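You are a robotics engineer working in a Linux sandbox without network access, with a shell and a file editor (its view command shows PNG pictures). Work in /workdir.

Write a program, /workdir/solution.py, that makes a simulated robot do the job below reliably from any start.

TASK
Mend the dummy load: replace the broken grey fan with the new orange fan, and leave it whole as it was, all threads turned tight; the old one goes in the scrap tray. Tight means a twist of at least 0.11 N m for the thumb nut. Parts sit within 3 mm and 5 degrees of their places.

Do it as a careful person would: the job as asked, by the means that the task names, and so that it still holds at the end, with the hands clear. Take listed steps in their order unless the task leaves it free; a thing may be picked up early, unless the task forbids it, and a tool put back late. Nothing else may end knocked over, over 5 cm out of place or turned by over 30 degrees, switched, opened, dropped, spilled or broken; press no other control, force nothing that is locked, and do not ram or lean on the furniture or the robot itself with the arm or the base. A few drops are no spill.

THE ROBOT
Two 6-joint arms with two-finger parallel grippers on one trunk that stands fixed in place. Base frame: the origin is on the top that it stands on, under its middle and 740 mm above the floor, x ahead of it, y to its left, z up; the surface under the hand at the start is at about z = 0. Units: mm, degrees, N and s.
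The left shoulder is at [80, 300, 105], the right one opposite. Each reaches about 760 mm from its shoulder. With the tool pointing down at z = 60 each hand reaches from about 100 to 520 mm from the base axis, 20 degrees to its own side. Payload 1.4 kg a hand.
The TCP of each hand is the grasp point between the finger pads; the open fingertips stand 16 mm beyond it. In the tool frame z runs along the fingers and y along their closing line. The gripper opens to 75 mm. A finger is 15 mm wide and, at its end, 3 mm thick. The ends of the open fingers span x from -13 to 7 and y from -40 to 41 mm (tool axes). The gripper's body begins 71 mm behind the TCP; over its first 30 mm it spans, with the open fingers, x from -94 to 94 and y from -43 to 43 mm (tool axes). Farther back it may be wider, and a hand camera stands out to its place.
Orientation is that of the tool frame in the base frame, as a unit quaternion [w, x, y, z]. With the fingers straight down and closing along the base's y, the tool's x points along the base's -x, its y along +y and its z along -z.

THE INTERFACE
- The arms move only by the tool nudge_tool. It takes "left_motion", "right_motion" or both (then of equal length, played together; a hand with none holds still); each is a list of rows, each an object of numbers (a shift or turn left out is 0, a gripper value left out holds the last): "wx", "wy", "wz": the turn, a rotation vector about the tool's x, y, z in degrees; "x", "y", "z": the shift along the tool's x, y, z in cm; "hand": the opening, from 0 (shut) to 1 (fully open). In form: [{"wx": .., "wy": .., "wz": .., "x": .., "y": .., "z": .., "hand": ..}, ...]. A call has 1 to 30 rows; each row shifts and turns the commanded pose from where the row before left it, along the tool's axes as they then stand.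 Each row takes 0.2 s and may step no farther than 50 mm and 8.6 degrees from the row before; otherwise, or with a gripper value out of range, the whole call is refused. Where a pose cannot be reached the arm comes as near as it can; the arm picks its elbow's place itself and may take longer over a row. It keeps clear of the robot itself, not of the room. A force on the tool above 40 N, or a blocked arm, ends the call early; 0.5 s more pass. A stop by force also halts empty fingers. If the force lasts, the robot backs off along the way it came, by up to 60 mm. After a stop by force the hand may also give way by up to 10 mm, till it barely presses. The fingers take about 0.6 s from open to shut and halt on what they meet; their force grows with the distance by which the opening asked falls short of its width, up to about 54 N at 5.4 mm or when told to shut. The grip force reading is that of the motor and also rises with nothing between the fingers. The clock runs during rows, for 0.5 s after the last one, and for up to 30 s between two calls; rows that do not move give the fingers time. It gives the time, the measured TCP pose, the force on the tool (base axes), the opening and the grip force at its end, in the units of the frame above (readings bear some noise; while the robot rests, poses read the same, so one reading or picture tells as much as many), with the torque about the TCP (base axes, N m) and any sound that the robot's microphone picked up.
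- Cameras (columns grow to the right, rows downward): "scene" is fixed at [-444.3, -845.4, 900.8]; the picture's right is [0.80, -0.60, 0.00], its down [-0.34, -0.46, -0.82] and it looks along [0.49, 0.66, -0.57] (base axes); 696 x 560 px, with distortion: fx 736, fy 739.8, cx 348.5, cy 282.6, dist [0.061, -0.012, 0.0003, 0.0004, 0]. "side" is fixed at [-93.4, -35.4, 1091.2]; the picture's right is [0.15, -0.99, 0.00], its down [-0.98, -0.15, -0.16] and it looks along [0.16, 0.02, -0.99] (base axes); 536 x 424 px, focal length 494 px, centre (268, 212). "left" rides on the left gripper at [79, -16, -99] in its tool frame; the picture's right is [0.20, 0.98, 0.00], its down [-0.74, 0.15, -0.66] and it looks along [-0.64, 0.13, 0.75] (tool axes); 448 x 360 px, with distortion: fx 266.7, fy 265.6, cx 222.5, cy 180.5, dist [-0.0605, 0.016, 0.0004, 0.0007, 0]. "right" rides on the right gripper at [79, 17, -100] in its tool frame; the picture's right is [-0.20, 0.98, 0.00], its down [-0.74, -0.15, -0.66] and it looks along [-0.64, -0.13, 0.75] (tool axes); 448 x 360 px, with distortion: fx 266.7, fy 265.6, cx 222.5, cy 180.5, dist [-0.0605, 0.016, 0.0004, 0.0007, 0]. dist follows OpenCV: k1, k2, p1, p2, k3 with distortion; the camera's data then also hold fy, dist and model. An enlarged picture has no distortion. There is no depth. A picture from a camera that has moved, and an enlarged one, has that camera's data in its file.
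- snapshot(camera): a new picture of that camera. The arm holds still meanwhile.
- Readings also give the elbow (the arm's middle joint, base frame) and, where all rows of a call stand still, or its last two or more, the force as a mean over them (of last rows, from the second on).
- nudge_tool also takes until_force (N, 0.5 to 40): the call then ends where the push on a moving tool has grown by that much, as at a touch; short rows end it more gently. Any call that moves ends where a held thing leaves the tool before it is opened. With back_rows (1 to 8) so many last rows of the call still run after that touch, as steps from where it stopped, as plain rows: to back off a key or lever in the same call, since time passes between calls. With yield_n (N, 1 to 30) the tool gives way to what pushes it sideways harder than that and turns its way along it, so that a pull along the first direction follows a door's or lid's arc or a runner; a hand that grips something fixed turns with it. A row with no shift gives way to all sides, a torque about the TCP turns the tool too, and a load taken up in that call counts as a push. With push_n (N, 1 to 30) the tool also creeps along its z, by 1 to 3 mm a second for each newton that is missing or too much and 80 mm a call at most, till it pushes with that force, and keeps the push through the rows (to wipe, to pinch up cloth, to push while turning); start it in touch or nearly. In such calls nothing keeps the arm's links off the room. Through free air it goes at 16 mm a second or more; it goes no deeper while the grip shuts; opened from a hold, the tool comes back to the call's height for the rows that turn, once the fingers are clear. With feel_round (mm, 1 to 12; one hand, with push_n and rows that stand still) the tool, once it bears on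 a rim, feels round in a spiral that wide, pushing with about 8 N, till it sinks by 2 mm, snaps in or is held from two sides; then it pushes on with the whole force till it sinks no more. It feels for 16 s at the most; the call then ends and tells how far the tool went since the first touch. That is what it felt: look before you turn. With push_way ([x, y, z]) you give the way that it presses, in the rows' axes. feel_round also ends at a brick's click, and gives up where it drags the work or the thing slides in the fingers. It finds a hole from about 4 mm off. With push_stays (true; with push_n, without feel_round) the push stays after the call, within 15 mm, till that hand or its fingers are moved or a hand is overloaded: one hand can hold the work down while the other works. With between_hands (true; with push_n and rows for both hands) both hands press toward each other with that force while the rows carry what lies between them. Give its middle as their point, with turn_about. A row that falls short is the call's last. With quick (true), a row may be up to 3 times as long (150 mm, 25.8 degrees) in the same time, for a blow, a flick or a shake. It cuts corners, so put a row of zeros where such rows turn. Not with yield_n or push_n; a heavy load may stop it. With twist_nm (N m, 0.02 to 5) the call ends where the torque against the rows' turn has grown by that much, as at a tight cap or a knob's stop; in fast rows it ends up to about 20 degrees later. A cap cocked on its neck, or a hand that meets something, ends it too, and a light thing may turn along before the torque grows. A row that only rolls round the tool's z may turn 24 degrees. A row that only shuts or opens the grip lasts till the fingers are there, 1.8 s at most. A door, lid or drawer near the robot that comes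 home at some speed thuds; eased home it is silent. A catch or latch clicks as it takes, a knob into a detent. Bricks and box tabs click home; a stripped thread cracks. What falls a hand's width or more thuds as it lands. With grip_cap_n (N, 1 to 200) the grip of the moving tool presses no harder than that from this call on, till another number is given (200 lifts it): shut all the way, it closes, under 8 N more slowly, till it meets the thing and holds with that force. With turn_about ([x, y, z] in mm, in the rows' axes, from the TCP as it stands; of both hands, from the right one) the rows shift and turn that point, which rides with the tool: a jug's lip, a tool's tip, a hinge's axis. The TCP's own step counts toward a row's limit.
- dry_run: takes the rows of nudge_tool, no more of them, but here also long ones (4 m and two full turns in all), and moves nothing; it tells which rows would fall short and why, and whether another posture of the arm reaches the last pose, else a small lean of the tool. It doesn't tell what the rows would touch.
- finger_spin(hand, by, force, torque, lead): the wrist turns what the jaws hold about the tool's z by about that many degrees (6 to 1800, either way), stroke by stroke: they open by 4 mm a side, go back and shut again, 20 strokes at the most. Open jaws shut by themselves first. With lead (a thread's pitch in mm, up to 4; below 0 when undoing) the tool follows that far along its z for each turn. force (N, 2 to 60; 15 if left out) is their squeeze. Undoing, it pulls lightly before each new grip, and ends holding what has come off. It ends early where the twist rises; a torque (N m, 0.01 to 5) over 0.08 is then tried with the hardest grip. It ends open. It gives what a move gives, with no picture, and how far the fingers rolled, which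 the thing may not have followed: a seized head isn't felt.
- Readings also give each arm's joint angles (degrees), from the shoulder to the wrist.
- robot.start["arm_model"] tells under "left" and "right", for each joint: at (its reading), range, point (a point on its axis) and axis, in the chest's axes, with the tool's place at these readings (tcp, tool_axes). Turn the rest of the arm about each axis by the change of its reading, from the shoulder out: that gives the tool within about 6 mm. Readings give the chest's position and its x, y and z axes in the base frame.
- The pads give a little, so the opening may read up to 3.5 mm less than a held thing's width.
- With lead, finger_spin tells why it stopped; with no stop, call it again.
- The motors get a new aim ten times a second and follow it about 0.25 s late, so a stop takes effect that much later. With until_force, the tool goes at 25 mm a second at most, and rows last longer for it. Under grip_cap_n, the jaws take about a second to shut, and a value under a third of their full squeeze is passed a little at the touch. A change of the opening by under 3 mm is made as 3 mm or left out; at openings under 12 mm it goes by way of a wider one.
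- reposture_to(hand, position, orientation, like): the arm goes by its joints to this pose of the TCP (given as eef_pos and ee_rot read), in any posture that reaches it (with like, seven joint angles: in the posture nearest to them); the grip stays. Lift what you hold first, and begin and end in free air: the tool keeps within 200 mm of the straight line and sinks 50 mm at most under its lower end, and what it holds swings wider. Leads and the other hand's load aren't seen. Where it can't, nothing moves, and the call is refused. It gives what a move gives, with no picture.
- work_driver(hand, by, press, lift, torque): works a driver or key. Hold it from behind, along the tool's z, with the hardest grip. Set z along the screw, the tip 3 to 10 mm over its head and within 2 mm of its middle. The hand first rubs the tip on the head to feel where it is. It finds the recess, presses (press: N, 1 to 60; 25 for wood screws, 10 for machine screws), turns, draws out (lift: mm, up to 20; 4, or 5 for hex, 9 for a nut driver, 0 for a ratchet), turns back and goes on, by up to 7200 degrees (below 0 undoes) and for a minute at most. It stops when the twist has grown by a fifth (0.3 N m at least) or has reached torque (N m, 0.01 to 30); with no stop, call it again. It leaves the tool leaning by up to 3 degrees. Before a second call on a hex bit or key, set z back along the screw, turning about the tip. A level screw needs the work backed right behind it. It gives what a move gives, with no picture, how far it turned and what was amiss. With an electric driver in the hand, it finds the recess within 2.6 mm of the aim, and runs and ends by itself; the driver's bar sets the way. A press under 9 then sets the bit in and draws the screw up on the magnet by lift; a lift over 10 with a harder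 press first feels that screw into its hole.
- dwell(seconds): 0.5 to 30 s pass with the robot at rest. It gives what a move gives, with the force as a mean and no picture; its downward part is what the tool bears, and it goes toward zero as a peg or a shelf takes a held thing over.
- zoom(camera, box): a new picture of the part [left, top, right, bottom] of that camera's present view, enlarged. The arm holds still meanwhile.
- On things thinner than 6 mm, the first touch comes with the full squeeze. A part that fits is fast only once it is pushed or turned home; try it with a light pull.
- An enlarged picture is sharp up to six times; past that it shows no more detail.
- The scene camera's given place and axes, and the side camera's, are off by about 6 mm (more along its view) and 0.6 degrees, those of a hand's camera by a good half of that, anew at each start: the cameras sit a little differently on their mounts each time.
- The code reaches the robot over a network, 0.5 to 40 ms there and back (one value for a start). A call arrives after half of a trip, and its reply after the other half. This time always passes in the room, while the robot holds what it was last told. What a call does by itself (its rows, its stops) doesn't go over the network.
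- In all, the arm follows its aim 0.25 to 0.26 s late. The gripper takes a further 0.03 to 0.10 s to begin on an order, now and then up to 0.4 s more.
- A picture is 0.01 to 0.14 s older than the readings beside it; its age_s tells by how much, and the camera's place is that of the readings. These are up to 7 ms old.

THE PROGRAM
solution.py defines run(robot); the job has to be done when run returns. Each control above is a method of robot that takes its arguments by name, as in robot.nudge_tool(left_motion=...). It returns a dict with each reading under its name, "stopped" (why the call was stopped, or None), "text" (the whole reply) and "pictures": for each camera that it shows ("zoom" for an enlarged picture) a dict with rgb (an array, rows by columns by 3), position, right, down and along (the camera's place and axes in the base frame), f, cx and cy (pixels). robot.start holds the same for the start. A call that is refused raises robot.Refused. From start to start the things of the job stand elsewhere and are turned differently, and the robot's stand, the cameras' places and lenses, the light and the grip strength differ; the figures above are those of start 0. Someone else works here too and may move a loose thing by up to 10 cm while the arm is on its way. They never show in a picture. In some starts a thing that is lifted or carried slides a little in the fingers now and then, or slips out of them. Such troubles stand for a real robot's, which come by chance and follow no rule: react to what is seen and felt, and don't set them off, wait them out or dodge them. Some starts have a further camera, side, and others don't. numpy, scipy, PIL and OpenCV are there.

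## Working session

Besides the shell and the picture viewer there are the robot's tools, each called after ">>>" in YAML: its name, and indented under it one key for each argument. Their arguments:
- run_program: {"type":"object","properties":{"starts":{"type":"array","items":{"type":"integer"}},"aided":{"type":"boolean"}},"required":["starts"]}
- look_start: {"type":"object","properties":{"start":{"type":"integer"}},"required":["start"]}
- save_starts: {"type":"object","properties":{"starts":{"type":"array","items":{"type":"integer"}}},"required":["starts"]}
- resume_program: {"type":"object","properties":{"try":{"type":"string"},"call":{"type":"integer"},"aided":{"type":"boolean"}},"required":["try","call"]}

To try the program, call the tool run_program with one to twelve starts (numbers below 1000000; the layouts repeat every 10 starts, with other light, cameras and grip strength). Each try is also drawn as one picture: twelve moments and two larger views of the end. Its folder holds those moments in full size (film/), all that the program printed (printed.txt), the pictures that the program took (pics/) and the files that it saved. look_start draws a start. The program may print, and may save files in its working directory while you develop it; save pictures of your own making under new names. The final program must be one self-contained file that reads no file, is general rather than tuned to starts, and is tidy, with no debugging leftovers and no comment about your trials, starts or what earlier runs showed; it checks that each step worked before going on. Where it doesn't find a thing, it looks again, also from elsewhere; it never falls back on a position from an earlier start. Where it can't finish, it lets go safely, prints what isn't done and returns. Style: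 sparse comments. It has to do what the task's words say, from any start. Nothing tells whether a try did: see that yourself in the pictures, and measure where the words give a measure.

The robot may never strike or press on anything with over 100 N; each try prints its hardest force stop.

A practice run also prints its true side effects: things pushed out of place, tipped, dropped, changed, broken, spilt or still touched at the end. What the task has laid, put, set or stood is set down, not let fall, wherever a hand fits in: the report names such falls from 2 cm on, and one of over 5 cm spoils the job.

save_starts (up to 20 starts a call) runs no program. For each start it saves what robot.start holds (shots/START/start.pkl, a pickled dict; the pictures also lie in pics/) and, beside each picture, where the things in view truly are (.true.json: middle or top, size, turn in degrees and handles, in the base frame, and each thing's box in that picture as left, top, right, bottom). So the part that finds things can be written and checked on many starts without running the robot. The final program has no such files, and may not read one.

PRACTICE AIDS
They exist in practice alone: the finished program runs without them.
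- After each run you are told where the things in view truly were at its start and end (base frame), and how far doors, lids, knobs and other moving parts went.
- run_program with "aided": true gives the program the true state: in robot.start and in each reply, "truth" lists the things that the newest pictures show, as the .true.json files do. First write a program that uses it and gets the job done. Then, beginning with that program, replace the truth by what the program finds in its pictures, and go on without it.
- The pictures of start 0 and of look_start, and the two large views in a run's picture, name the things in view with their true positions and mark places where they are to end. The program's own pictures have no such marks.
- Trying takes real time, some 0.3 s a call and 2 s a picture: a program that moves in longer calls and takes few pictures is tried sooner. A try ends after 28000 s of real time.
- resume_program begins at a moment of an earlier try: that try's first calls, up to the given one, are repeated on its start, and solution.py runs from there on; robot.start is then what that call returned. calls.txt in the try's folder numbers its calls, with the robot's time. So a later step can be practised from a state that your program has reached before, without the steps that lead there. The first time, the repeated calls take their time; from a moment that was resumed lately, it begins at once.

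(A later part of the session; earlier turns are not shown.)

```bash
cd /workdir/dev; cat p5_world.py p6_room.py
```

```text
# ---------------------------------------------------------------- where things are

class Eyes:
    """Measures poses with the hand cameras, and learns the arms' joint offsets from them (a Kalman filter)."""

    PLAY = np.diag(np.square([0.15, 0.2, 0.2, 0.2, 0.15, 0.2]))
    PLANAR = [0, 1, 5]

    def __init__(self, arms):
        self.arms = arms
        self.P = np.diag([1.5 ** 2] * 12 + [15.0 ** 2, 15.0 ** 2, 5.0 ** 2])
        self.anchor = None

    def move_anchor(self, X, doubt):
        self.anchor = np.array([X[0, 3], X[1, 3], yaw_of(X)])
        self.P[12:], self.P[:, 12:] = 0, 0
        self.P[12:, 12:] = np.diag(np.square([doubt[0], doubt[0], doubt[1]]))

    def match(self, pics, model, guess, spread, others, least=0.55):
        """Fits the model near the guess; where that is poor, it is sought over the whole range of doubt."""
        deviation = np.sqrt(np.diag(spread))
        reach, turn = 2.5 * deviation[:3].max(), 2.0 * deviation[5]
        best = Fit(guess)
        if reach < 6:
            best = fit(pics, model, guess, spread, (3, 2, 1.5, 1), others)
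        if best.share < least + 0.15:
            centre, n = apply(guess, model.centre), int(min(turn, 180) / 4)
            poses = [turned(guess, (0, 0, 4 * k), centre) for k in range(-n, n + 1)]
            for X in sweep(pics[0], model, poses, max(reach, 8), others, 4):
                for coarse in ((), (12, 8, 6)) if reach > 12 else ((),):
                    f = fit(pics, model, X, spread, (*coarse, 4, 3, 2, 1.5, 1), others, guess)
                    best = max(best, f, key=lambda f: f.share)
        return best

    def measure(self, arm, model, guess, doubt=None, alike=(), least=0.55):
        """The pose of a model that stands near the guess; doubt: mm and degrees, None for the anchor.
        alike: turns that leave it looking nearly the same, and have to be ruled out."""
        tool, J = arm.chain.state(arm.joints)
        centre = apply(guess, model.centre)
        J = carried_to(J, tool, centre)
        k = 6 * self.arms.index(arm)
        H = np.zeros((6, 15))
        H[:, k:k + 6] = -J
        S = J @ self.PLAY @ J.T + np.diag(np.square([0.4, 0.4, 0.6, 0.25, 0.25, 0.25]))
        if doubt is None:
            H[self.PLANAR, 12:] = np.eye(3)
        else:
            S[self.PLANAR, self.PLANAR] += np.square([doubt[0], doubt[0], doubt[1]])
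        S += H @ self.P @ H.T
        pics = [arm.picture(apply(guess, model.points), 4 + 2.5 * np.sqrt(S.diagonal()[:2].max()))]
        tool = arm.tool
        f = self.match(pics, model, guess, S, arm.in_the_way(), least)
        for turn, X in [(flat(0, 0, 0, a), f.X) for a in alike]:
            other = fit(pics, model, X @ turn, S, (3, 2, 1.5, 1), arm.in_the_way())
            say('alike', f.share, other.share)
            if other.share > f.share + 0.01:
                f = other
        guess = min([guess @ flat(0, 0, 0, a) for a in (0, *alike)], key=lambda G: norm(gap(G, f.X)[3:]))
        if f.share < least:
            return None
        e = gap(guess @ pose(model.centre), f.X @ pose(model.centre))
        K = self.P @ H.T @ np.linalg.inv(S)
        d = K @ e
        if e @ np.linalg.solve(S, e) < 40 and (doubt or abs(wrap(yaw_of(guess) - self.anchor[2])) < 45):
            self.P -= K @ (S - f.cov) @ K.T
            for i, a in enumerate(self.arms):
                a.offset = a.offset + d[6 * i:6 * i + 6]
            self.anchor += d[12:]
        elif doubt is None:
            self.move_anchor(f.X, (2, 1))
        return arm.tool @ inv(tool) @ f.X

    def in_hand(self, arm, doubt=(1.5, 3.0), least=0.5):
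        """Measures anew how the held thing sits in the fingers; gives the picture, or None if it isn't there."""
        thing = arm.held
        pic = arm.picture(apply(arm.tool @ thing.in_hand, thing.model.points), 4 + 2 * doubt[0])
        tool = arm.tool
        guess = tool @ thing.in_hand
        spread = np.diag(np.square([doubt[0]] * 3 + [doubt[1]] * 3))
        f = self.match([pic], thing.model, guess, spread, arm.in_the_way()[:1], least)
        if f.share < least:
            return None
        thing.in_hand = inv(tool) @ f.X
        return pic



# ---------------------------------------------------------------- the room

VAGUE, KNOWN = (14.0, 6.0), (2.5, 1.5)


class Thing:
    """X: its pose as last seen. seat: its pose on the load, while it is there. home: where it belongs there.
    tint: its telling colour, with the height and radius of that. period: the turn after which it looks the same."""

    def __init__(self, name, model, tint=None, period=360, width=0.0, grasps=(), home=None):
        self.name, self.model, self.tint, self.period, self.width, self.home = name, model, tint, period, width, home
        self.grasps = np.array(grasps)
        self.X = self.seat = self.in_hand = None
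        self.doubt, self.alike = VAGUE, ()
        low, high = model.points.min(0), model.points.max(0)
        self.lattice = np.array(list(itertools.product(*np.linspace(low, high, 4).T)))
        self.radius = norm(model.points[:, :2], axis=1).max()
        self.opening = min(width + 15, 75)


class Room:
    """Knows what stands where, and how much room that leaves an arm."""

    def __init__(self, arms):
        self.arms = arms
        around = lambda yaws, back=0, z=21: [flat(0, 0, 0, a) @ down(back, 0, z) @ pose(R=rot((0, tilt, 0)))
                                             for a in yaws for tilt in (0, 25, -25)]
        self.load = Thing("load", load_model(), ("green", 14, 75))
        self.nuts = [Thing("thumb nut", nut_model(), ("brass", 18, 10), 1, 20, around(range(0, 360, 30), 0, 26),
                           flat(*stud, GUARD_TOP)) for stud in STUDS]
        self.guard = Thing("guard", guard_model(), ("white", 7, 28), 90, 46, around(range(0, 360, 30)), flat(0, 0, FAN_TOP))
        self.old = Thing("grey fan", fan_model(False), ("black", 18, 30), 360, 60, around((90, 270), -3), flat(0, 0, SINK_TOP))
        self.new = Thing("orange fan", fan_model(True), ("orange", 20, 24), 360, 60, around((90, 270), -3), flat(0, 0, SINK_TOP))
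        self.tray = Thing("tray", tray_model(), ("red", 18, 68), 180)
        self.leaflet = Thing("leaflet", leaflet_model())
        self.mast = Thing("mast", mast_model())
        self.mast.X, self.mast.doubt = np.eye(4), KNOWN
        self.parts = [*self.nuts, self.guard, self.old, self.new]
        self.things = [self.load, *self.parts, self.tray, self.leaflet, self.mast]
        for thing in (*self.nuts, self.guard, self.old):
            thing.seat = thing.home
        self.leaflet.doubt = (25.0, 6.0)
        self.load.alike, self.old.alike, self.new.alike = (180,), (90, 180, 270), (90, 180, 270)
        self.shunned, self.barred = [], []
        self.table = self.table_colour = None
        self.chance = np.random.default_rng(0)

    def where(self, thing):
        return thing.X if thing.seat is None else None if self.load.X is None else self.load.X @ thing.seat

    def standing(self, but=()):
        return [t for t in self.things if t not in but and t.in_hand is None and self.where(t) is not None]

    def assembly(self, but=None):
        """The model of the load with what is on it."""
        model = self.load.model
        for thing in self.parts:
            if thing.seat is not None and thing is not but:
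                model = model.plus(thing.model, thing.seat)
        return model

    def distance(self, P, but=(), far=100.0, wary=True):
        """How far points are from the standing things (if wary, less the doubt about these); far at the most."""
        result = np.full(P.shape[:-1], far)
        for thing in self.standing(but):
            local = apply(inv(self.where(thing)), P)
            near = np.all((local > thing.lattice[0] - far) & (local < thing.lattice[-1] + far), -1)
            doubt = wary * ((thing if thing.seat is None else self.load).doubt[0] - KNOWN[0])
            for s in thing.model.solids if near.any() else ():
                d = (local[near] @ s.planes[:, :3].T + s.planes[:, 3]).max(1)
                result[near] = np.minimum(result[near], d - doubt)
        return result

    def clearance(self, arm, Q, width, held=None, but=(), wary=False):
        P, radii = arm.balls(Q, width, held)
        room = (np.minimum(self.distance(P, but, 75.0, wary), P[..., 2]) - radii).min(1)
        room = np.minimum(room, arm.folded(Q) - 50)
        return np.minimum(room, self.apart(arm, Q, self.other(arm).joints) - 20) if wary else room

    def other(self, arm):
        return self.arms[1 - self.arms.index(arm)]

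    def apart(self, arm, Q, q):
        """How far the arm at each of Q is from the other arm at q."""
        P, radii = arm.balls(Q, 75, arm.held)
        O, sizes = self.other(arm).balls(q[None], 75)
        big = sizes > 8
        return (norm(P[:, :, None] - O[0, big], axis=-1) - radii[:, None] - sizes[big]).min((1, 2))

    def overhang(self, arm, Q):
        """How much farther than at first the arm stands out over the table's edges, where walls may be."""
        P, radii = arm.balls(np.vstack([arm.first, Q]), 75)
        out = (P[..., :2] @ self.table[:, :2].T + self.table[:, 2] + radii[:, None]).max(1)
        return (out[1:] - out[0].clip(0)).max(1).clip(0)

    def merit(self, arm, tools, thing, rise):
        """How well the arm can take or leave the thing at each of the tool poses; -inf where it cannot."""
        flattened = tools.reshape(-1, 4, 4)
        merit = np.full(len(flattened), -np.inf)
        Q = arm.chain.solve(flattened)
        for T in (T for a, T in self.barred if a is arm):
            Q[norm(gap(flattened, T) / (25, 25, 200, 15, 15, 20), axis=1) < 1] = np.nan
        ok = np.flatnonzero(arm.slack(Q) > 3)
        if len(ok):
            above = arm.chain.solve(raised(flattened[ok], rise), Q[ok])
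            slack = np.minimum(arm.slack(Q[ok]), arm.slack(above))
            ok, above, slack = ok[slack > 3], above[slack > 3], slack[slack > 3]
        if len(ok):
            room = np.minimum(self.clearance(arm, Q[ok], thing.opening, but=[thing]),
                              self.clearance(arm, above, thing.opening, but=[thing]))
            P, radii = arm.balls(Q[ok], thing.opening)
            wide = (self.distance(P[:, radii > 8], [thing]) - radii[radii > 8]).min(1)
            value = np.minimum(slack, 15) / 15 + np.minimum(room, 5) / 5 + np.minimum(wide, 30) / 30
            value -= np.abs(Q[ok, 5]) / 300 + (norm(flattened[ok, :2, 3] - arm.chain.base, axis=1) - 330).clip(0) / 100
            value -= 16 * (1 + flattened[ok, 2, 2]) + self.overhang(arm, Q[ok]) / 50 + (100 - arm.folded(Q[ok])).clip(0) / 15
            merit[ok] = np.where(room > 0.5, value, -np.inf)
        return merit.reshape(tools.shape[:-2])

    def floor(self, thing, point):
        """The height of what lies under a point."""
        column = np.c_[np.tile(point[:2], (210, 1)), np.arange(105, 0, -0.5)]
        solid = self.distance(column, [thing, self.leaflet, self.mast], 5.0, False) < 0
        return column[solid.argmax(), 2] if solid.any() else 0.0

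    def free_spots(self, thing):
        """Points on the table with room for the thing and the fingers."""
        grid = np.stack(np.meshgrid(np.arange(-100, 600, 20.0), np.arange(-700, 701, 20.0), [10.0]), -1).reshape(-1, 3)
        free = within(self.table, grid, thing.radius + 30)
        for arm in self.arms:
            free &= norm(grid[:, :2] - arm.chain.base, axis=1) > 170
        for p in self.shunned:
            free &= norm(grid[:, :2] - p, axis=1) > 80
        grid = grid[free]
        return grid[self.distance(grid, [thing]) > thing.radius + 25, :2]

    def route(self, arm, T, width):
        """Joint angles that lead to the pose, round or over what is in the way."""
        A, base = arm.tool, arm.chain.base
        start, goal = arm.joints, arm.chain.solve(T)
        if arm.slack(goal) < 1:
            raise NoWay("a place is out of the arm's reach")

        def via(T, height, reach):
            out = T[:2, 3] - base
            T = shifted(T, (*out * (min(reach / norm(out), 1) - 1), 0))
            Q = arm.chain.solve(np.array([raised(T, z) for z in np.linspace(max(height - T[2, 3], 0), 0, 6)]))
            return list(Q[arm.slack(Q) > 2][:1])

        def anywhere():
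            k, r = self.chance.uniform((0, 170), (1, 400))
            b = k * arm.chain.bearing(A[:3, 3]) + (1 - k) * arm.chain.bearing(T[:3, 3]) + self.chance.uniform(-30, 30)
            p = base + r * np.array([np.cos(np.radians(b)), np.sin(np.radians(b))])
            return via(down(*p, 60, b + self.chance.uniform(-110, 110)), self.chance.uniform(90, 165), r)

        def weigh(vias):
            path = [start]
            for q in [*vias, goal]:
                span = np.abs((q - path[-1]) / (4.5, 4, 4, 6, 6, 7)).max()
                if span > 0.1:
                    path += [*np.linspace(path[-1], q, int(span) + 2)[1:], q]
            path = np.array(path + [goal])
            room = self.clearance(arm, path, max(width, arm.width), arm.held, wary=True)
            tools = arm.chain.forward(path)
            steps = norm(gap(tools[:-1], tools[1:]), axis=1)
            out = self.overhang(arm, path)
            beyond = (out[1:] - out[[0, -1]].max()).clip(0) / 5
            cost = steps @ (1 + (25 - room[1:]).clip(0) ** 2 / 40 + bool(arm.held) * tools[1:, 2, 3] / 100 + beyond)
            return cost if room.min() > min(3, room[0] - 1, room[-1] - 1) else np.inf, path[1:]

        low = (arm.held and self.load.X is not None) or norm(gap(A, T)[:2]) < 40
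        heights = (0, 90, 115, 140, 160) if low else (140, 160)
        ends = [(via(A, z, 999), via(T, z, 999)) for z in heights]
        options = [weigh(a + via(A, z, r) + via(T, z, r) + b) for z, (a, b) in zip(heights, ends) for r in (999, 290, 200)]
        for k in range(300):
            if np.isfinite([o[0] for o in options]).sum() >= (3 if k else 1):
                break
            a, b = ends[-1 - k % len(ends)]
            options.append(weigh(a + anywhere() + (anywhere() if k % 3 == 2 else []) + b))
        cost, path = min(options, key=lambda o: o[0])
        if np.isinf(cost):
            raise NoWay("the arm finds no free way")
        return path
```

```bash
cd /workdir/dev; cat p8_job.py
```

```text
# ---------------------------------------------------------------- the job

def turns(x, y, z, step=30):
    return np.array([flat(x, y, z, a) for a in range(0, 360, step)])


def heading(T):
    """The yaw of a tool that points down."""
    return np.degrees(np.arctan2(-T[0, 1], T[1, 1]))


def outward(arm, bearing, reach, z, roll=0.0):
    b = np.radians(bearing)
    return down(*arm.chain.base + reach * np.array([np.cos(b), np.sin(b)]), z, bearing + roll)


class Job:
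    def __init__(self, robot):
        self.robot = robot
        self.arms = [Arm(robot, side) for side in ("left", "right")]
        self.hands = {arm.side: arm for arm in self.arms}
        self.fixed = [camera for camera in robot.start["pictures"] if camera not in self.hands]
        self.room = Room(self.arms)
        self.eyes = Eyes(self.arms)
        self.main = None

    # Finding

    def survey(self):
        room = self.room
        pics = {camera: Picture(data) for camera, data in self.robot.start["pictures"].items()}
        colours = [table_colour(pic, ground(8, 0, (0, 400), (-350, 350))) for pic in pics.values()]
        colours = [colour for colour in colours if colour is not None]
        if not colours:
            raise Trouble("the table cannot be made out")
        room.table_colour = np.median(colours, 0)
        room.table = table_outline([pics[camera] for camera in self.fixed], room.table_colour)
        room.leaflet.X = find_leaflet(list(pics.values()), room.table_colour, room.table)
        for thing in (room.load, room.tray, room.new):
            self.seek(thing, pics if not any(arm.calibrated for arm in self.arms) else None)

    def photograph(self, camera, view=None, points=None):
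        if camera in self.hands:
            return self.hands[camera].picture(points)
        return photograph(self.robot, camera, view, points)

    def seek(self, thing, pics=None):
        """Finds a thing anew: with the cameras as they stand, then with a hand's camera from other places."""
        room = self.room
        last = room.where(thing)
        thing.X = thing.seat = None
        P = ground(20).reshape(-1, 3)
        P = P[within(room.table, P) & (np.min([norm(P[:, :2] - arm.chain.base, axis=1) for arm in self.arms], 0) < 600)]
        near = lambda p, radius: norm(P[:, :2] - p, axis=1) < radius
        chance = 1.0 + (0 * P[:, 0] if last is None else 30 * near(last[:2, 3], 130))
        cameras = [arm.side for arm in self.arms if last is not None and norm(gap(arm.tool, last)[:2]) < 250] + self.fixed
        for attempt in range(10):
            candidates = []
            for camera, pic in (pics or {camera: self.photograph(camera) for camera in cameras}).items():
                masks = tints(pic, room.table_colour)
                bare, seen = sampled(pic, P[:, None], masks["table"])
                chance[((bare > 0.9) & seen)[:, 0]] *= 0.05
                for other in room.standing([room.load, room.tray, room.leaflet, room.mast]) if thing in room.parts else ():
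                    corners = pic.project(apply(room.where(other), other.model.points))
                    cv2.fillConvexPoly(masks[thing.tint[0]], cv2.convexHull(np.int32(corners)), 0)
                trust = 0.2 if camera in self.hands and not self.hands[camera].calibrated else 1.0
                candidates += [(trust * score, x, y, camera, pic) for score, x, y in spots(pic, masks, thing, room.table)[:3]]
            for score, x, y, camera, pic in sorted(candidates, key=lambda c: -c[0])[:3]:
                if self.identify(thing, camera, pic, x, y):
                    return
                chance += 200 * score * near((x, y), 45) / (1 + attempt) ** 2
            pics, cameras = None, [self.go_and_see(P, chance).side] + (self.fixed if attempt % 3 == 0 else [])
        raise Trouble(f"the {thing.name} cannot be found")

    def identify(self, thing, camera, view, x, y):
        """Takes a closer look at a spot of the thing's colour, and notes the thing's pose if it is there."""
        room, arm, height = self.room, self.hands.get(camera), thing.tint[1]
        model = room.assembly() if thing is room.load else thing.model
        for floor in (0, BOARD_TOP, SINK_TOP, FAN_TOP, GUARD_TOP) if thing in room.parts else (0,):
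            p = view.at_height(view.project((x, y, height)), floor + height) - height * UP
            if floor and min(abs(room.floor(thing, p + d) - floor) for d in circle(0, 0, 0, 8, 6)) > 2:
                continue
            corners = [p + d for z in (0, model.points[:, 2].max()) for d in circle(0, 0, z, thing.radius + 30, 8)]
            pic = self.photograph(camera, view, corners)
            poses = [flat(*p, a) for a in range(0, thing.period, 6)]
            f = recognise(pic, model, poses, min(thing.radius + 10, 40), arm.in_the_way() if arm else ())
            say('identify', thing.name, camera, p, f.share, f.count, f.X[:3, 3], yaw_of(f.X))
            if f.share > 0.5 and f.count > 0.5 * len(model.edges(f.X, pic.eye)):
                X = turned(f.X, np.degrees(np.cross(f.X[:3, 2], UP)), pic.eye) if arm else f.X
                thing.X = flat(*X[:2, 3], floor, yaw_of(X))
                thing.doubt = (max(VAGUE[0], 0.06 * norm(pic.eye - p)), VAGUE[1]) if arm else VAGUE
                if thing is room.load:
                    self.eyes.move_anchor(thing.X, thing.doubt)
                    self.choose_main()
                return True
        return False

    def go_and_see(self, P, chance):
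        """Takes a hand to where its camera sees the likeliest of the points."""
        room, views = self.room, []
        for arm in self.arms:
            poses = np.array([outward(arm, b, r, 155, roll) for b in range(-100, 101, 25) for r in (190, 260, 320)
                              for roll in range(-100, 101, 40)])
            Q = arm.chain.solve(poses)
            ok = arm.slack(Q) > 4
            ok[ok] = (room.clearance(arm, Q[ok], arm.width, arm.held, wary=True) > 20) & (room.overhang(arm, Q[ok]) < 15)
            for T in poses[ok]:
                x, y, z = apply(inv(T @ arm.mount), P).T
                shown = (np.abs(x) < 0.6 * z) & (y > -0.5 * z) & (y < 0.1 * z)
                gain = chance @ (shown / (1 + (z / 450) ** 4)) / (1 + norm(gap(arm.tool, T)) / 500)
                views.append((gain, arm, T, shown))
        for _, arm, T, shown in sorted(views, key=lambda view: -view[0])[:5]:
            try:
                self.travel(arm, T)
            except NoWay:
                continue
            chance[shown] *= 0.3
            return arm
        raise Trouble("no hand can get to a place to look from")

    # Measuring

    def look(self, arm, thing):
        """Measures a thing that stands about where it was last seen."""
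        room = self.room
        host = room.load if thing.seat is not None else thing
        alike = () if host.doubt == KNOWN else host.alike
        if host is room.load:
            x, y, yaw = self.eyes.anchor
            X = self.eyes.measure(arm, room.assembly(), flat(x, y, 0, yaw), None, alike, 0.55 if alike else 0.45)
        else:
            floors = (0, room.floor(thing, thing.X[:3, 3])) if thing in room.parts else (0,)
            guess = flat(*thing.X[:2, 3], min(floors, key=lambda z: abs(z - thing.X[2, 3] + 2)), yaw_of(thing.X))
            X = self.eyes.measure(arm, thing.model, guess, thing.doubt, alike)
        if X is None:
            raise Lost(host)
        host.X, host.doubt = X, KNOWN
        return room.where(thing)

    def in_tray(self, thing):
        p = apply(inv(self.room.tray.X), self.room.where(thing)[:3, 3])
        return np.all(np.abs(p) < (45, 35, 12))

    def on_table(self, thing):
        return thing.in_hand is None and self.room.where(thing)[2, 3] < 9

    def look_in_hand(self, arm):
        if not (self.eyes.in_hand(arm) or self.eyes.in_hand(arm, (5, 8))):
            raise Trouble(f"the {arm.held.name} cannot be made out in the fingers")

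    def look_on_load(self, arm, thing):
        """Measures how a part sits on the load: shift and turn from where it belongs."""
        room = self.room
        L = self.look(arm, room.load)
        guess = L @ thing.seat
        pic = arm.picture(apply(guess, thing.model.points), 8)
        spread = np.diag(np.square([0.4, 0.4, 3, 0.7, 0.7, 1.5]))
        f = self.eyes.match([pic], thing.model, guess, spread, arm.in_the_way() + [(room.assembly(thing), L)], 0.5)
        e = gap(thing.home, inv(L) @ f.X)
        if f.share < 0.5 or norm(e[:2]) > 3:
            thing.seat, thing.X = None, guess
            raise Lost(thing)
        thing.seat = thing.home @ (flat(0, 0, np.clip(e[2] - 0.4, 0, THREAD)) if thing in room.nuts else flat(*e[:2], 0, e[5]))
        return e

    # Moving

    def travel(self, arm, T, width=None):
        if not arm.calibrated:
            self.wake(arm)
        other, goal = self.room.other(arm), arm.chain.solve(T)
        if other.tool[1, 3] / other.chain.base[1] < 0.5 or self.room.apart(arm, goal[None], other.joints)[0] < 50:
            self.rest(other, goal)
        try:
            path = self.room.route(arm, T, width or arm.width)
        except NoWay:
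            self.room.barred.append((arm, T))
            raise
        self.check(arm, T, arm.follow(path, 2, width=width))

    def slide(self, arm, T, step=10.0):
        self.check(arm, T, arm.go(T, step))

    def check(self, arm, T, stopped):
        if stopped == SHORT:
            self.room.barred.append((arm, T))
            raise NoWay("a place is out of the arm's reach")
        if stopped:
            raise Trouble("the arm met something on its way")

    def wake(self, arm):
        if arm.tool[2, 3] < 140:
            self.lift(arm, 145 - arm.tool[2, 3])
        arm.calibrate()

    def lift(self, arm, by):
        """Raises the hand by that much, or as far as it goes."""
        poses = np.array([raised(arm.tool, z) for z in np.linspace(by, 0, 8)])
        reached = arm.slack(arm.chain.solve(poses, np.tile(arm.joints, (8, 1)))) > 1
        if reached.any():
            arm.go(poses[reached.argmax()], 12)

    def rest(self, arm, q):
        """Takes the hand up and out of the way of the other arm, which is to stand at q."""
        room, side = self.room, np.sign(arm.chain.base[1])
        poses = np.array([outward(arm, side * b, r, 160) for b in range(-50, 31, 10) for r in (180, 240)])
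        Q = arm.chain.solve(poses)
        merit = room.clearance(arm, Q, 75).clip(None, 40) - 5 * room.overhang(arm, Q) + side * poses[:, 1, 3] / 10
        T = poses[np.argmax(merit + room.apart(arm, Q, q).clip(None, 100) / 2)]
        if norm(gap(arm.tool, T)[:3]) > 20 and arm.follow(room.route(arm, T, arm.width)):
            raise Trouble("the arm met something on its way")

    def bear_down(self, arm, T):
        """Lowers the tool to about T until what it holds rests on something."""
        for depth in (3, 6, 10, 14):
            self.slide(arm, raised(T, -depth), 4)
            if arm.tool[2, 3] > T[2, 3] - depth + 1.8:
                return
        raise Trouble("there is nothing to set it on")

    # Taking and putting

    def rise(self, X):
        """How far a thing at X is lifted before it is carried off."""
        return max(STUD_TOP + 12 - X[2, 3], 12.0) if X[2, 3] > 40 else 40.0

    def plan(self, thing, goals):
        """An arm and a grasp that serve both where the thing is and at one of the goals, or None."""
        room, X = self.room, self.room.where(thing)
        best, most = None, -np.inf
        for arm in self.arms:
            merit = room.merit(arm, X @ thing.grasps, thing, max(self.rise(X), 35))
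            ok = np.isfinite(merit)
            if ok.any():
                there = room.merit(arm, goals[:, None] @ thing.grasps[ok], thing, self.rise(goals[0]))
                merit = merit[ok] + there.max(0) + (arm is self.main)
                if merit.max() > most:
                    best, most = (arm, thing.grasps[ok][merit.argmax()]), merit.max()
        return best

    def relay(self, thing, goals):
        """Poses on the table where the thing can be put so that a new grasp takes it to one of the goals."""
        room, X = self.room, self.room.where(thing)
        first = [np.isfinite(room.merit(a, X @ thing.grasps, thing, max(self.rise(X), 35))) for a in self.arms]
        second = [np.isfinite(room.merit(a, goals[:, None] @ thing.grasps, thing, self.rise(goals[0]))).any(0)
                  for a in self.arms]
        spots = room.free_spots(thing)
        far = sum(np.min([norm(spots - a.chain.base, axis=1) for a, ok in zip(self.arms, oks) if ok.any()]
                         + [np.full(len(spots), 999)], 0).clip(300) ** 2 for oks in (first, second))
        best, most = None, -np.inf
        for x, y in spots[np.argsort(far / 300 + norm(spots - X[:2, 3], axis=1) / 5)[:12]]:
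            poses = turns(x, y, 0)
            there = [room.merit(a, poses[:, None] @ thing.grasps, thing, 40) + (a is self.main) for a in self.arms]
            leave, take = (np.max([np.where(ok, m, -np.inf).max(1) for m, ok in zip(there, oks)], 0)
                           for oks in (first, second))
            merit = leave + take
            if merit.max() > most + 0.3:
                best, most = poses[merit > merit.max() - 0.3], merit.max()
        if best is None:
            raise Trouble(f"no hand can bring the {thing.name} to its place")
        return best

    def parking(self, thing, arm):
        room, base = self.room, arm.chain.base
        spots = room.free_spots(thing)
        middle = arm.tool[:2, 3] if room.load.X is None else room.load.X[:2, 3]
        cost = norm(spots - middle, axis=1) + 2 * np.abs(norm(spots - base, axis=1) - 240).clip(60)
        # The ground between the arms stays free for handing things on.
        cost += 3 * (430 - norm(spots - base * (1, -1), axis=1)).clip(0, 70) + 3 * (130 - spots[:, 0]).clip(0)
        cost -= 2 * room.distance(np.c_[spots, np.full(len(spots), 10)], [thing]).clip(0, thing.radius + 70)
        grasp = inv(thing.in_hand) if arm.held is thing else thing.grasps[0]
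        for x, y in spots[np.argsort(cost)[:30]]:
            poses = turns(x, y, 0)
            if np.mean(room.merit(arm, poses @ grasp, thing, 40) > 1.5) > 0.3:
                return poses
        raise Trouble(f"there is no room to put the {thing.name} down")

    def take(self, arm, thing, grasp):
        room = self.room
        X = room.where(thing)
        self.travel(arm, raised(X @ grasp, max(self.rise(X), 35)), thing.opening)
        if norm(gap(X, self.look(arm, thing)) / (12, 12, 12, 20, 20, 10)) > 1:
            return
        for height in (24, 0):
            T = raised(room.where(thing) @ grasp, height)
            self.slide(arm, T)
            for _ in range(3):
                T = raised(self.look(arm, thing) @ grasp, height)
                if norm(gap(arm.tool, T) / (1.5, 1.5, 2, 2, 2, 1.5)) < 1:
                    break
                arm.settle(T, (0.8, 0.8, 1.0, 1, 1, 0.8), tries=2)
< truncated lines 294-334 >
...     return goals[merit.argmax()] if np.isfinite(merit.max()) else None

    def let_go(self, arm):
        arm.resync()
        thing = arm.release()
        arm.grip(thing.opening)
        return thing

    def bare(self, arm, thing, X):
        """Whether the hand's camera shows nothing but table where the thing is to stand."""
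        P = np.vstack([circle(*X[:3, 3], r, 16) for r in np.linspace(3, thing.radius + 10, 4)])
        pic = arm.picture()
        table, seen = (a[:, 0] for a in sampled(pic, P[:, None], tints(pic, self.room.table_colour)["table"]))
        standing = [(t.model, self.room.where(t)) for t in self.room.standing([self.room.mast])]
        for model, Y in arm.in_the_way() + standing:
            for s in model.solids:
                seen &= ~s.crossed(apply(inv(Y), pic.eye), apply(inv(Y), P), 1.0, 4.0)
        say('bare', seen.sum(), np.sum(seen & (table < 0.5)))
        return np.sum(seen & (table < 0.5)) < 3 + 0.1 * seen.sum()

    def set_down(self, arm, goals, tray=None):
        room, thing = self.room, arm.held
        goal = self.best_goal(arm, goals)
        if goal is None:
            raise Trouble(f"the {thing.name} cannot be put there as it is held")
        self.travel(arm, raised(goal @ inv(thing.in_hand), self.rise(goal)))
        self.look_in_hand(arm)
        if tray:
            before = tray.X
            goal = self.look(arm, tray) @ inv(before) @ goal
        elif not self.bare(arm, thing, goal):
            room.shunned.append(goal[:2, 3])
            raise Trouble("something lies in the way")
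        T = goal @ inv(thing.in_hand)
        self.slide(arm, raised(T, 8))
        self.bear_down(arm, T)
        self.let_go(arm)
        self.slide(arm, raised(arm.tool, 35), 12)
        thing.doubt = KNOWN
        self.look(arm, thing)

    def holder(self, thing):
        return next((arm for arm in self.arms if arm.held is thing), None)

    def bring(self, thing, goals):
        """Gets the thing into a hand that can put it at one of the goals(), regrasping on the table if need be."""
        for _ in range(8):
            arm = self.holder(thing)
            if arm and self.best_goal(arm, goals()) is not None:
                return arm
            if arm:
                self.set_down(arm, self.parking(thing, arm))
            elif plan := self.plan(thing, goals()):
                self.take(plan[0], thing, plan[1])
            else:
                between = self.relay(thing, goals())
                arm, grasp = self.plan(thing, between)
                self.take(arm, thing, grasp)
                if arm.held:
                    self.set_down(arm, between)
        raise Trouble(f"the {thing.name} could not be taken")

    def park(self, thing):
        if not self.on_table(thing):
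            goals = self.parking(thing, self.holder(thing) or self.main)
            self.set_down(self.bring(thing, lambda: goals), goals)

    def scrap(self, thing):
        tray = self.room.tray
        places = np.vstack([turns(x, y, TRAY_FLOOR) for x, y in ((0, 0), (18, 0), (-18, 0), (0, 12), (0, -12))])
        places = np.array([X for X in places if np.all(np.abs(apply(X, thing.lattice)[:, :2]) < (60, 50))])
        if self.holder(thing) or not self.in_tray(thing):
            arm = self.bring(thing, lambda: tray.X @ places)
            self.set_down(arm, tray.X @ places, tray)
        if not self.in_tray(thing):
            raise Trouble(f"the {thing.name} is not in the tray")

    # The studs

    def mount(self, thing):
        room, nut = self.room, thing in self.room.nuts
        places = thing.home @ (turns(0, 0, THREAD) if nut else np.eye(4)[None])
        arm = self.bring(thing, lambda: room.load.X @ places)
        merit = room.merit(arm, room.load.X @ places @ inv(thing.in_hand), thing, self.rise(places[0]))
        # A nut is set on with the wrist wound back, so that its first stroke is a long one.
        stroke = np.cumprod([np.isfinite(np.roll(merit, k)) for k in range(min(len(merit), 7))], 0).sum(0)
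        place = places[np.argmax(merit + stroke)]
        entry = STUD_TOP - place[2, 3]
        self.travel(arm, self.holding(arm, place, entry + 14))
        for attempt in range(5):
            self.line_up(arm, place, entry + 3)
            self.slide(arm, self.holding(arm, place, entry - 4), 2)
            self.look_in_hand(arm)
            e = self.off(arm, place)
            say('lowered', e, entry, arm.reply[arm.side + '_wrist_force'], brief())
            if norm(e[:2]) < 2.5 and (self.start_thread(arm, place) if nut else e[2] < entry - 1.3 and self.seat(arm, place)):
                break
            self.slide(arm, raised(arm.tool, entry + 6 - self.off(arm, place)[2]), 4)
        else:
            raise Trouble(f"the {thing.name} does not go onto the studs")
        self.let_go(arm)
        thing.seat = raised(thing.home, (THREAD - 0.3) * nut)
        if not nut or arm is not self.main:
            self.slide(arm, raised(arm.tool, 25), 8)
            e = self.look_on_load(arm, thing)
            say('mounted', e, brief())

    def holding(self, arm, place, height):
        """The tool's pose that holds the thing that high over a place on the load."""
        return self.room.load.X @ raised(place, height) @ inv(arm.held.in_hand)

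    def off(self, arm, place):
        """Measures the shift and turn of the held thing from a place on the load."""
        return gap(place, inv(self.look(arm, self.room.load)) @ arm.tool @ arm.held.in_hand)

    def line_up(self, arm, place, height):
        self.look_in_hand(arm)
        if norm(self.off(arm, place)[:2]) > 20:
            raise Lost(self.room.load)
        self.slide(arm, self.holding(arm, place, height + 3), 14)
        self.look(arm, self.room.load)
        for _ in range(5):
            arm.settle(self.holding(arm, place, height), point=arm.held.in_hand[:3, 3], tries=3)
            e = self.off(arm, place)
            say('aligned', e)
            if norm(e[:2]) < 0.7 and abs(e[5]) < 0.8:
                return

    def seat(self, arm, place):
        """Lowers a part along the studs and presses it home."""
        self.slide(arm, self.holding(arm, place, -3), 5)
        for force in (8, 15, 22) if arm.held is self.room.new else (0, 8):
            if force:
                arm.nudge([{"x": 0.0}] * 10, push_n=force, push_way=(-arm.tool[2, :3]).tolist())
            self.look_in_hand(arm)
            e = self.off(arm, place)
            say('pushed', force, e, arm.reply[arm.side + '_wrist_force'], brief())
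            if e[2] < 1.2:
                return True
        return False

    def start_thread(self, arm, place):
        """Gives the nut a first stroke, and tells by a light pull whether the thread has taken."""
        arm.grip(0, 20)
        poses = np.array([self.holding(arm, place @ flat(0, 0, 0, -a), -2) for a in range(0, 204, 7)])
        arm.follow(list(itertools.takewhile(lambda q: arm.slack(q) > 3, arm.chain.solve(poses))), 2, twist_nm=0.15)
        say('started', arm.reply[arm.side + '_wrist_force'], brief())
        return not self.comes_off(arm, (5,))

    def over(self, nut, yaw, lift=0.0):
        """The tool's pose for turning the nut."""
        return self.room.load.X @ down(*nut.home[:2, 3], GUARD_TOP + 31.5 + lift, yaw)

    def roll_range(self, arm, nut):
        """The least and the greatest yaw, in the load's frame, between which the hand can roll on the nut."""
        room = self.room
        middle = arm.chain.bearing((room.load.X @ nut.home)[:3, 3]) - yaw_of(room.load.X)
        yaws = middle + np.arange(-128, 129, 4)
        Q = arm.chain.solve(np.array([self.over(nut, yaw) for yaw in yaws]))
        ok = arm.slack(Q) > 3
        ok[ok] = room.clearance(arm, Q[ok], nut.opening, but=[room.load, *room.parts]) > 15
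        runs = [list(run) for good, run in itertools.groupby(range(len(ok)), ok.__getitem__) if good]
        run = max(runs, key=len, default=[0])
        return yaws[run[0]], yaws[run[-1]]

    def roll(self, arm, nut, start, end, lift=0.0, step=22.0, **options):
        yaws = np.linspace(start, end, int(abs(end - start) / step) + 2)[1:]
        path = arm.chain.solve(np.array([self.over(nut, yaw, lift) for yaw in yaws]))
        return arm.follow(path, **options, **({"quick": True} if step > 8 else {}))

    def yaw_between(self, arm, low, high):
        middle = (low + high) / 2
        return middle + wrap(heading(arm.tool) - yaw_of(self.room.load.X) - middle)

    def reach_nut(self, nut):
        """Brings the open fingers round the nut's head; gives the range to roll in and the present yaw."""
        arm = self.main
        T = self.over(nut, 0)
        if norm(gap(arm.tool, T)[:2]) > 5 or arm.tool[2, 3] > T[2, 3] + 15 or arm.tool[2, 2] > -0.99:
            middle = lambda height: self.over(nut, np.mean(self.roll_range(arm, nut)), height)
            for _ in range(4):
                self.travel(arm, middle(28), nut.opening)
                self.look(arm, nut)
                if norm(gap(arm.tool, middle(28))[:2]) < 20:
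                    break
            self.slide(arm, middle(17))
            self.look(arm, nut)
            self.slide(arm, middle(0))
        low, high = self.roll_range(arm, nut)
        if high - low < 60:
            raise Trouble("the hand has no room to turn a thumb nut")
        return low, high, self.yaw_between(arm, low, high)

    def regrip(self, arm, nut, start, end, force, look):
        """Rolls the open fingers round the nut and shuts them on it."""
        self.roll(arm, nut, start, end, 0.5, still=3 if look else 1)
        if look:
            e = self.look_on_load(arm, nut)
            say('nut', e, gap(arm.tool, self.over(nut, end)))
        arm.grip(0, force)
        if not -4.5 < arm.width - nut.width < 2:
            arm.grip(nut.opening)
            raise Lost(self.room.load)

    def unscrew(self, nut):
        """Turns the nut till it is off the thread, and lifts it."""
        arm = self.main
        low, high, yaw = self.reach_nut(nut)
        for stroke in range(25):
            self.regrip(arm, nut, yaw, low, 30 if stroke else 200, stroke % 3 == 0)
            self.roll(arm, nut, low, high, 0.5, still=2)
            nut.seat = raised(nut.home, min(nut.seat[2, 3] - GUARD_TOP + PITCH * (high - low) / 360, THREAD))
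            yaw, tool = high, arm.tool
            if nut.seat[2, 3] > GUARD_TOP + THREAD - 0.6 and self.comes_off(arm, (5,)):
                return self.pick_up(arm, nut, tool)
            arm.grip(nut.opening)
        raise Trouble("a thumb nut does not come off")

    def twist(self, arm):
        """The twist that the fingers put on the nut, less the wrist's own friction."""
        readings = [arm.reply] + [arm.note(self.robot.dwell(seconds=0.5)) for _ in range(2)]
        return np.mean([r[arm.side + "_moment"][2] for r in readings]) - 0.06

    def tighten(self, arm, nut, yaw, low):
        """Turns on in small steps while the twist grows; tells whether it has got high enough."""
        arm.resync()
        arm.grip(0, 200)
        for step in range(15):
            if yaw < low + 4:
                return False
            self.roll(arm, nut, yaw, yaw - 4, -1, 3)
            yaw -= 4
            twist = self.twist(arm)
            say('twist', yaw - low, twist, (arm.aim - arm.q)[5])
            if twist > TWIST or (step > 3 and twist < 0.05):
                return twist > TWIST
        return False

    def screw(self, nut):
        arm = self.main
        low, high, yaw = self.reach_nut(nut)
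        for stroke in range(25):
            self.regrip(arm, nut, yaw, high, 20, stroke % 3 == 0)
            stopped = self.roll(arm, nut, high, low, -1.5, twist_nm=0.12)
            tight = stopped and self.tighten(arm, nut, self.yaw_between(arm, low, high), low)
            if stopped:
                arm.resync()
            arm.grip(nut.opening)
            yaw = self.yaw_between(arm, low, high)
            nut.seat = raised(nut.home, max(nut.seat[2, 3] - GUARD_TOP - PITCH * (high - yaw) / 360, 0))
            if tight:
                self.slide(arm, raised(arm.tool, 20), 12)
                e = self.look_on_load(arm, nut)
                say('tight', e, brief())
                if e[2] < 2.5:
                    return
                self.unscrew(nut)
                raise Trouble("a thumb nut has jammed on its way down")
        raise Trouble("a thumb nut does not get tight")

    def choose_main(self):
        spans = [min(np.ptp(self.roll_range(arm, nut)) for nut in self.room.nuts)
                 - norm(self.room.load.X[:2, 3] - arm.chain.base) / 5 for arm in self.arms]
        self.main = self.arms[int(np.argmax(spans))]

    # The steps

    def take_off(self, nut):
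        if nut.seat is not None:
            self.unscrew(nut)
        self.park(nut)

    def put_on(self, thing):
        if thing.seat is None:
            self.mount(thing)
        if thing in self.room.nuts:
            self.screw(thing)

    def steps(self):
        room = self.room
        return [*((f"take off thumb nut {i + 1}", self.take_off, nut) for i, nut in enumerate(room.nuts)),
                ("take off the guard", self.park, room.guard),
                ("put the grey fan in the tray", self.scrap, room.old),
                ("fit the orange fan", self.put_on, room.new),
                ("fit the guard", self.put_on, room.guard),
                *((f"fit and tighten thumb nut {i + 1}", self.put_on, nut) for i, nut in enumerate(room.nuts))]

    def back_off(self):
        for arm in self.arms:
            if arm.calibrated and arm.tool[2, 3] < 135:
                if not arm.held and 10 < arm.width < 65:
                    arm.grip(arm.width + 10)
                self.lift(arm, min(35, 140 - arm.tool[2, 3]))

    def recover(self, thing):
        room, arm = self.room, self.main
        if thing.home is not None and thing.X is not None and room.load.X is not None:
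            if norm(gap(room.load.X @ thing.home, thing.X)[:2]) < 12:
                arm = min(self.arms, key=lambda a: norm(gap(a.tool, thing.X)[:3]))
                thing.seat = raised(thing.home, THREAD * (thing in room.nuts))
                try:
                    self.look_on_load(arm, thing)
                    return
                except Lost as lost:
                    if lost.thing is room.load:
                        thing.seat = None
        self.seek(thing)

    def insist(self, step, thing):
        lost = None
        for attempt in range(7):
            try:
                if attempt:
                    self.back_off()
                if lost:
                    self.recover(lost)
                    lost = None
                return step(thing)
            except (Trouble, self.robot.Refused) as trouble:
                say('TROUBLE', repr(trouble), traceback.format_exc(limit=-3), brief())
                if attempt == 6:
                    raise
                lost = getattr(trouble, "thing", lost)
```

```bash
cd /workdir/dev; sed -n 290,338p p8_job.py; cat harness.py x7.py build log x9.py
```

```text
                T = raised(self.look(arm, thing) @ grasp, height)
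                if norm(gap(arm.tool, T) / (1.5, 1.5, 2, 2, 2, 1.5)) < 1:
                    break
                arm.settle(T, (0.8, 0.8, 1.0, 1, 1, 0.8), tries=2)
                if height:
                    break
        tool = arm.tool
        if norm(gap(tool, T) / (4, 4, 4, 5, 5, 5)) > 1:
            raise Trouble(f"the fingers do not get round the {thing.name}")
        arm.grip(0, 40)
        if not -4.5 < arm.width - thing.width < 2:
            arm.grip(thing.opening)
            raise Lost(thing if thing.seat is None else room.load)
        if thing.seat is not None and not self.comes_off(arm, (6, 9, 12, 15) if thing is room.old else (6, 9)):
            arm.grip(thing.opening)
            raise Trouble(f"the {thing.name} does not come off")
        self.pick_up(arm, thing, tool)

    def comes_off(self, arm, pulls):
        """Pulls by each of these lengths in turn, too lightly to lift the load, and tells if the hand rose freely."""
        T = arm.tool
        for pull in pulls:
            stopped = arm.go(raised(T, pull), 3, still=2)
            say('pull', pull, arm.tool[2, 3] - T[2, 3], arm.reply[arm.side + '_wrist_force'])
            if not stopped and arm.tool[2, 3] > T[2, 3] + pull - 3.2:
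                return True
        arm.go(T, 5)
        return False

    def pick_up(self, arm, thing, tool):
        """Lifts the thing, which the fingers gripped with the tool at that pose."""
        X = self.room.where(thing)
        arm.held, thing.seat, thing.in_hand = thing, None, inv(tool) @ X
        thing.in_hand[1, 3] = 0
        self.slide(arm, raised(tool, self.rise(X)), 6)
        try:
            self.look_in_hand(arm)
        except Trouble:
            self.slide(arm, tool, 6)
            raise Lost(self.let_go(arm))

    def best_goal(self, arm, goals):
        thing = arm.held
        merit = self.room.merit(arm, goals @ inv(thing.in_hand), thing, self.rise(goals[0]))
        return goals[merit.argmax()] if np.isfinite(merit.max()) else None

    def let_go(self, arm):
        arm.resync()
        thing = arm.release()

# ======== development harness ========
import os, types, sys, pickle, time, json, traceback
np.set_printoptions(precision=2,suppress=True,linewidth=220)
_m=types.ModuleType(__name__); 
class Proxy:
    """Counts and logs the calls."""
    def __init__(s,robot): s._r=robot; s.start=robot.start; s.Refused=robot.Refused; s.n=0; s.h='left'; s.truth=robot.start.get('truth'); s.t=0
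    def __reduce__(s): return (_proxy,())
    def __getattr__(s,name):
        def f(**k):
            s.n+=1
            o=getattr(s._r,name)(**k)
            if 'truth' in o: s.truth=o['truth']
            s.t=o.get('time_s',s.t)
            if name not in('zoom','snapshot','dry_run'):
                h=s.h=k.get('hand') or ('left' if 'left_motion' in k else 'right' if 'right_motion' in k else s.h)
                extra={a:b for a,b in o.items() if not a.startswith(('left_','right_','chest','left j','right j')) and a not in('text','truth','pictures','time_s','stops so far') and not a.startswith('stopped ') and b}
                opts={a:b for a,b in k.items() if not a.endswith('_motion') and a not in('hand','position','orientation','like')}
                CALLS.write(f"#{s.n} t={s.t:.1f} {name} {h} rows={len(k.get(h+'_motion',[]))} {opts} p={o[h+'_eef_pos']} q={o[h+'_joint angles']} F={o[h+'_wrist_force']} M={o[h+'_moment']} w={o[h+'_gripper_width']} g={o[h+'_grip_force']} {extra}\n"); CALLS.flush()
                if extra and 'torque grew' not in str(extra): print(f"   #{s.n} {name} {opts} w={o[h+'_gripper_width']} {str(list(extra.values())[0])[:110]}")
            return o
        return f
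def _proxy(): return PROXY
def begin(robot):
    global PROXY,CALLS
    CALLS=open('moves.txt','w'); PROXY=Proxy(robot); os.makedirs('fits',exist_ok=True)
    _m.__dict__.update(globals()); sys.modules[__name__]=_m
    return PROXY
def checkpoint(job,name):
    pickle.dump((job,PROXY.n),open(f'cp_{name}.pkl','wb')); print(f'== cp {name} #{PROXY.n} t={PROXY.t:.0f}',end=' ')
def restore(path):
    job,PROXY.n=pickle.load(open(path,'rb')); return job
def overlay(pic,items,z=2):
    im=cv2.resize(np.clip(pic.rgb,0,255).astype(np.uint8)[:,:,::-1],None,fx=z,fy=z,interpolation=cv2.INTER_CUBIC).copy()
    for model,X,others in items:
        E,uv,n=in_picture(pic,model.edges(X,pic.eye,others),X)
        if not len(E): continue
        off,clear=find_edges(pic,E,uv,n,2)
        for p,o,c in zip(uv,off,clear):
            q=((p+.5)*z-.5)*16
            cv2.circle(im,(int(q[0]),int(q[1])),14,(0,255,255) if (abs(o)<1 and c>.3) else (255,0,255),-1,cv2.LINE_AA,4)
    return im
_match=Eyes.match; NFIT=[0]
def match_logged(self,pics,model,guess,spread,others,least=0.55):
    t=time.process_time(); f=_match(self,pics,model,guess,spread,others,least); NFIT[0]+=1
    who=sys._getframe(1).f_code.co_name; name=f'fits/{PROXY.n:04d}_{NFIT[0]:03d}_{who}'
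    CALLS.write(f"    fit {name} share={f.share:.2f} n={f.count} d={gap(guess@pose(model.centre),f.X@pose(model.centre))} sd={np.sqrt(np.diag(f.cov))} cpu={time.process_time()-t:.1f}\n")
    cv2.imwrite(name+'.jpg',overlay(pics[0],[(model,f.X,others)]))
    pickle.dump(dict(pics=[dict(rgb=p.rgb.astype(np.uint8),T=p.T,f=p.f,c=p.c,dist=p.dist) for p in pics],guess=guess,spread=spread,X=f.X,share=f.share,tool=others[0][1] if others else None,others=[o[1] for o in others]),open(name+'.pkl','wb'))
    return f
Eyes.match=match_logged
def true_pose(o,name,k=0):
    t=[t for t in o if t['name']==name and 'centre' in t][k]
    X=flat(*t['centre'][:2],t['foot_top_z'][0],t['yaw'])
    return X@flat(0,3.5) if name in('new orange fan','broken grey fan') else X
QUIET=('identify','nut','pull','alike','hover','at 5','aligned','lowered','down','started','pushed','mounted','twist','bare','done','survey')
def say(*a):
    print(f'#{PROXY.n}',*(a[:2] if a[0] in('TROUBLE','tight') else a)) if a[0] not in QUIET else 0; CALLS.write('  '+' '.join(str(x) for x in a)+'\n')
def brief():
    return ' '.join(f"{t['name'].split()[-2][:3]}{[int(v) for v in t['centre']]}y{t['yaw']:.0f}t{t['tilt']}".replace(' ','') for t in PROXY.truth or [] if 'centre' in t and t['name'] not in('fan leaflet',))
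def truth_survey(j,robot):
    r=j.room; rng=np.random.default_rng(1)
    for t,name in((r.load,'dummy load'),(r.new,'new orange fan'),(r.tray,'scrap tray'),(r.leaflet,'fan leaflet')):
        if any(x['name']==name for x in robot.truth): t.X=true_pose(robot.truth,name)@flat(*rng.normal(0,5,2),0,rng.normal(0,2))
    r.table=table_outline([Picture(robot.start['pictures']['scene'])],r.load.X[:2,3])
    j.eyes.move_anchor(r.load.X,VAGUE); j.choose_main()
def run(robot,resume=None,first=0):
    W=time.time(); robot=begin(robot)
    if resume: j=restore(resume)
    else:
        j=Job(robot); j.survey(); say('survey',[(t.name,t.X[:2,3].round(),round(yaw_of(t.X))) for t in j.room.things if t.X is not None],j.main.side,brief())
    for i,(name,f,thing) in enumerate(j.steps()):
        if i<first: continue
        try: j.insist(f,thing)
        except Exception as e:
            print('FAILED',repr(e),traceback.format_exc(limit=-2) if not isinstance(e,Trouble) else ''); j.main.picture(); return
        say('done',i,name,f'wall {time.time()-W:.0f} cpu {time.process_time():.0f}',brief()); checkpoint(j,str(i))
    for arm in j.arms:
        if arm.calibrated: j.rest(arm,j.room.other(arm).joints)
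#!/bin/bash
cd /workdir; cat dev/p[0-9]_*.py dev/harness.py "$1" > solution.py; python3 -m py_compile solution.py
#!/bin/bash
# dev/log run from to : compact log between two call numbers
awk -v a=$2 -v b=$3 '/^#[0-9]/{n=substr($1,2)+0} n>=a&&n<=b' /workdir/runs/$1/moves.txt | sed 's/q=\[[^]]*\] //; s/sd=\[[^]]*\]//; s/nudge_tool //; s/M=\[[^]]*, \([^],]*\)\]/Mz=\1/; s/ {}//g; s/fit fits\///; s/ cpu=.*//; s/  */ /g' | cut -c1-${4:-220}
def run(robot):
    robot=begin(robot); j=Job(robot); out=[]; W=time.time(); arm=j.arms[1]
    for y in(60,0,-50,-100,-130,-155):
      for z in(20,65,110):
        for roll in range(-105,106,30):
            Ts=[down(x,y,z,arm.chain.bearing(np.array([x,y]))+roll) for x in [260]+list(range(220,-61,-10))]
            A=arm.read; rows=[]
            for T in Ts:
                d,w=(T[:3,3]-A[:3,3])@A[:3,:3],rotvec(inv(A)@T); A=T
                rows.append(dict(zip(("x","y","z","wx","wy","wz"),np.r_[d/10,w].tolist())))
            o=robot.dry_run(right_motion=rows)
            out.append((y,z,roll,Ts,o['text']))
    pickle.dump(out,open('dry.pkl','wb')); print(time.time()-W)
```

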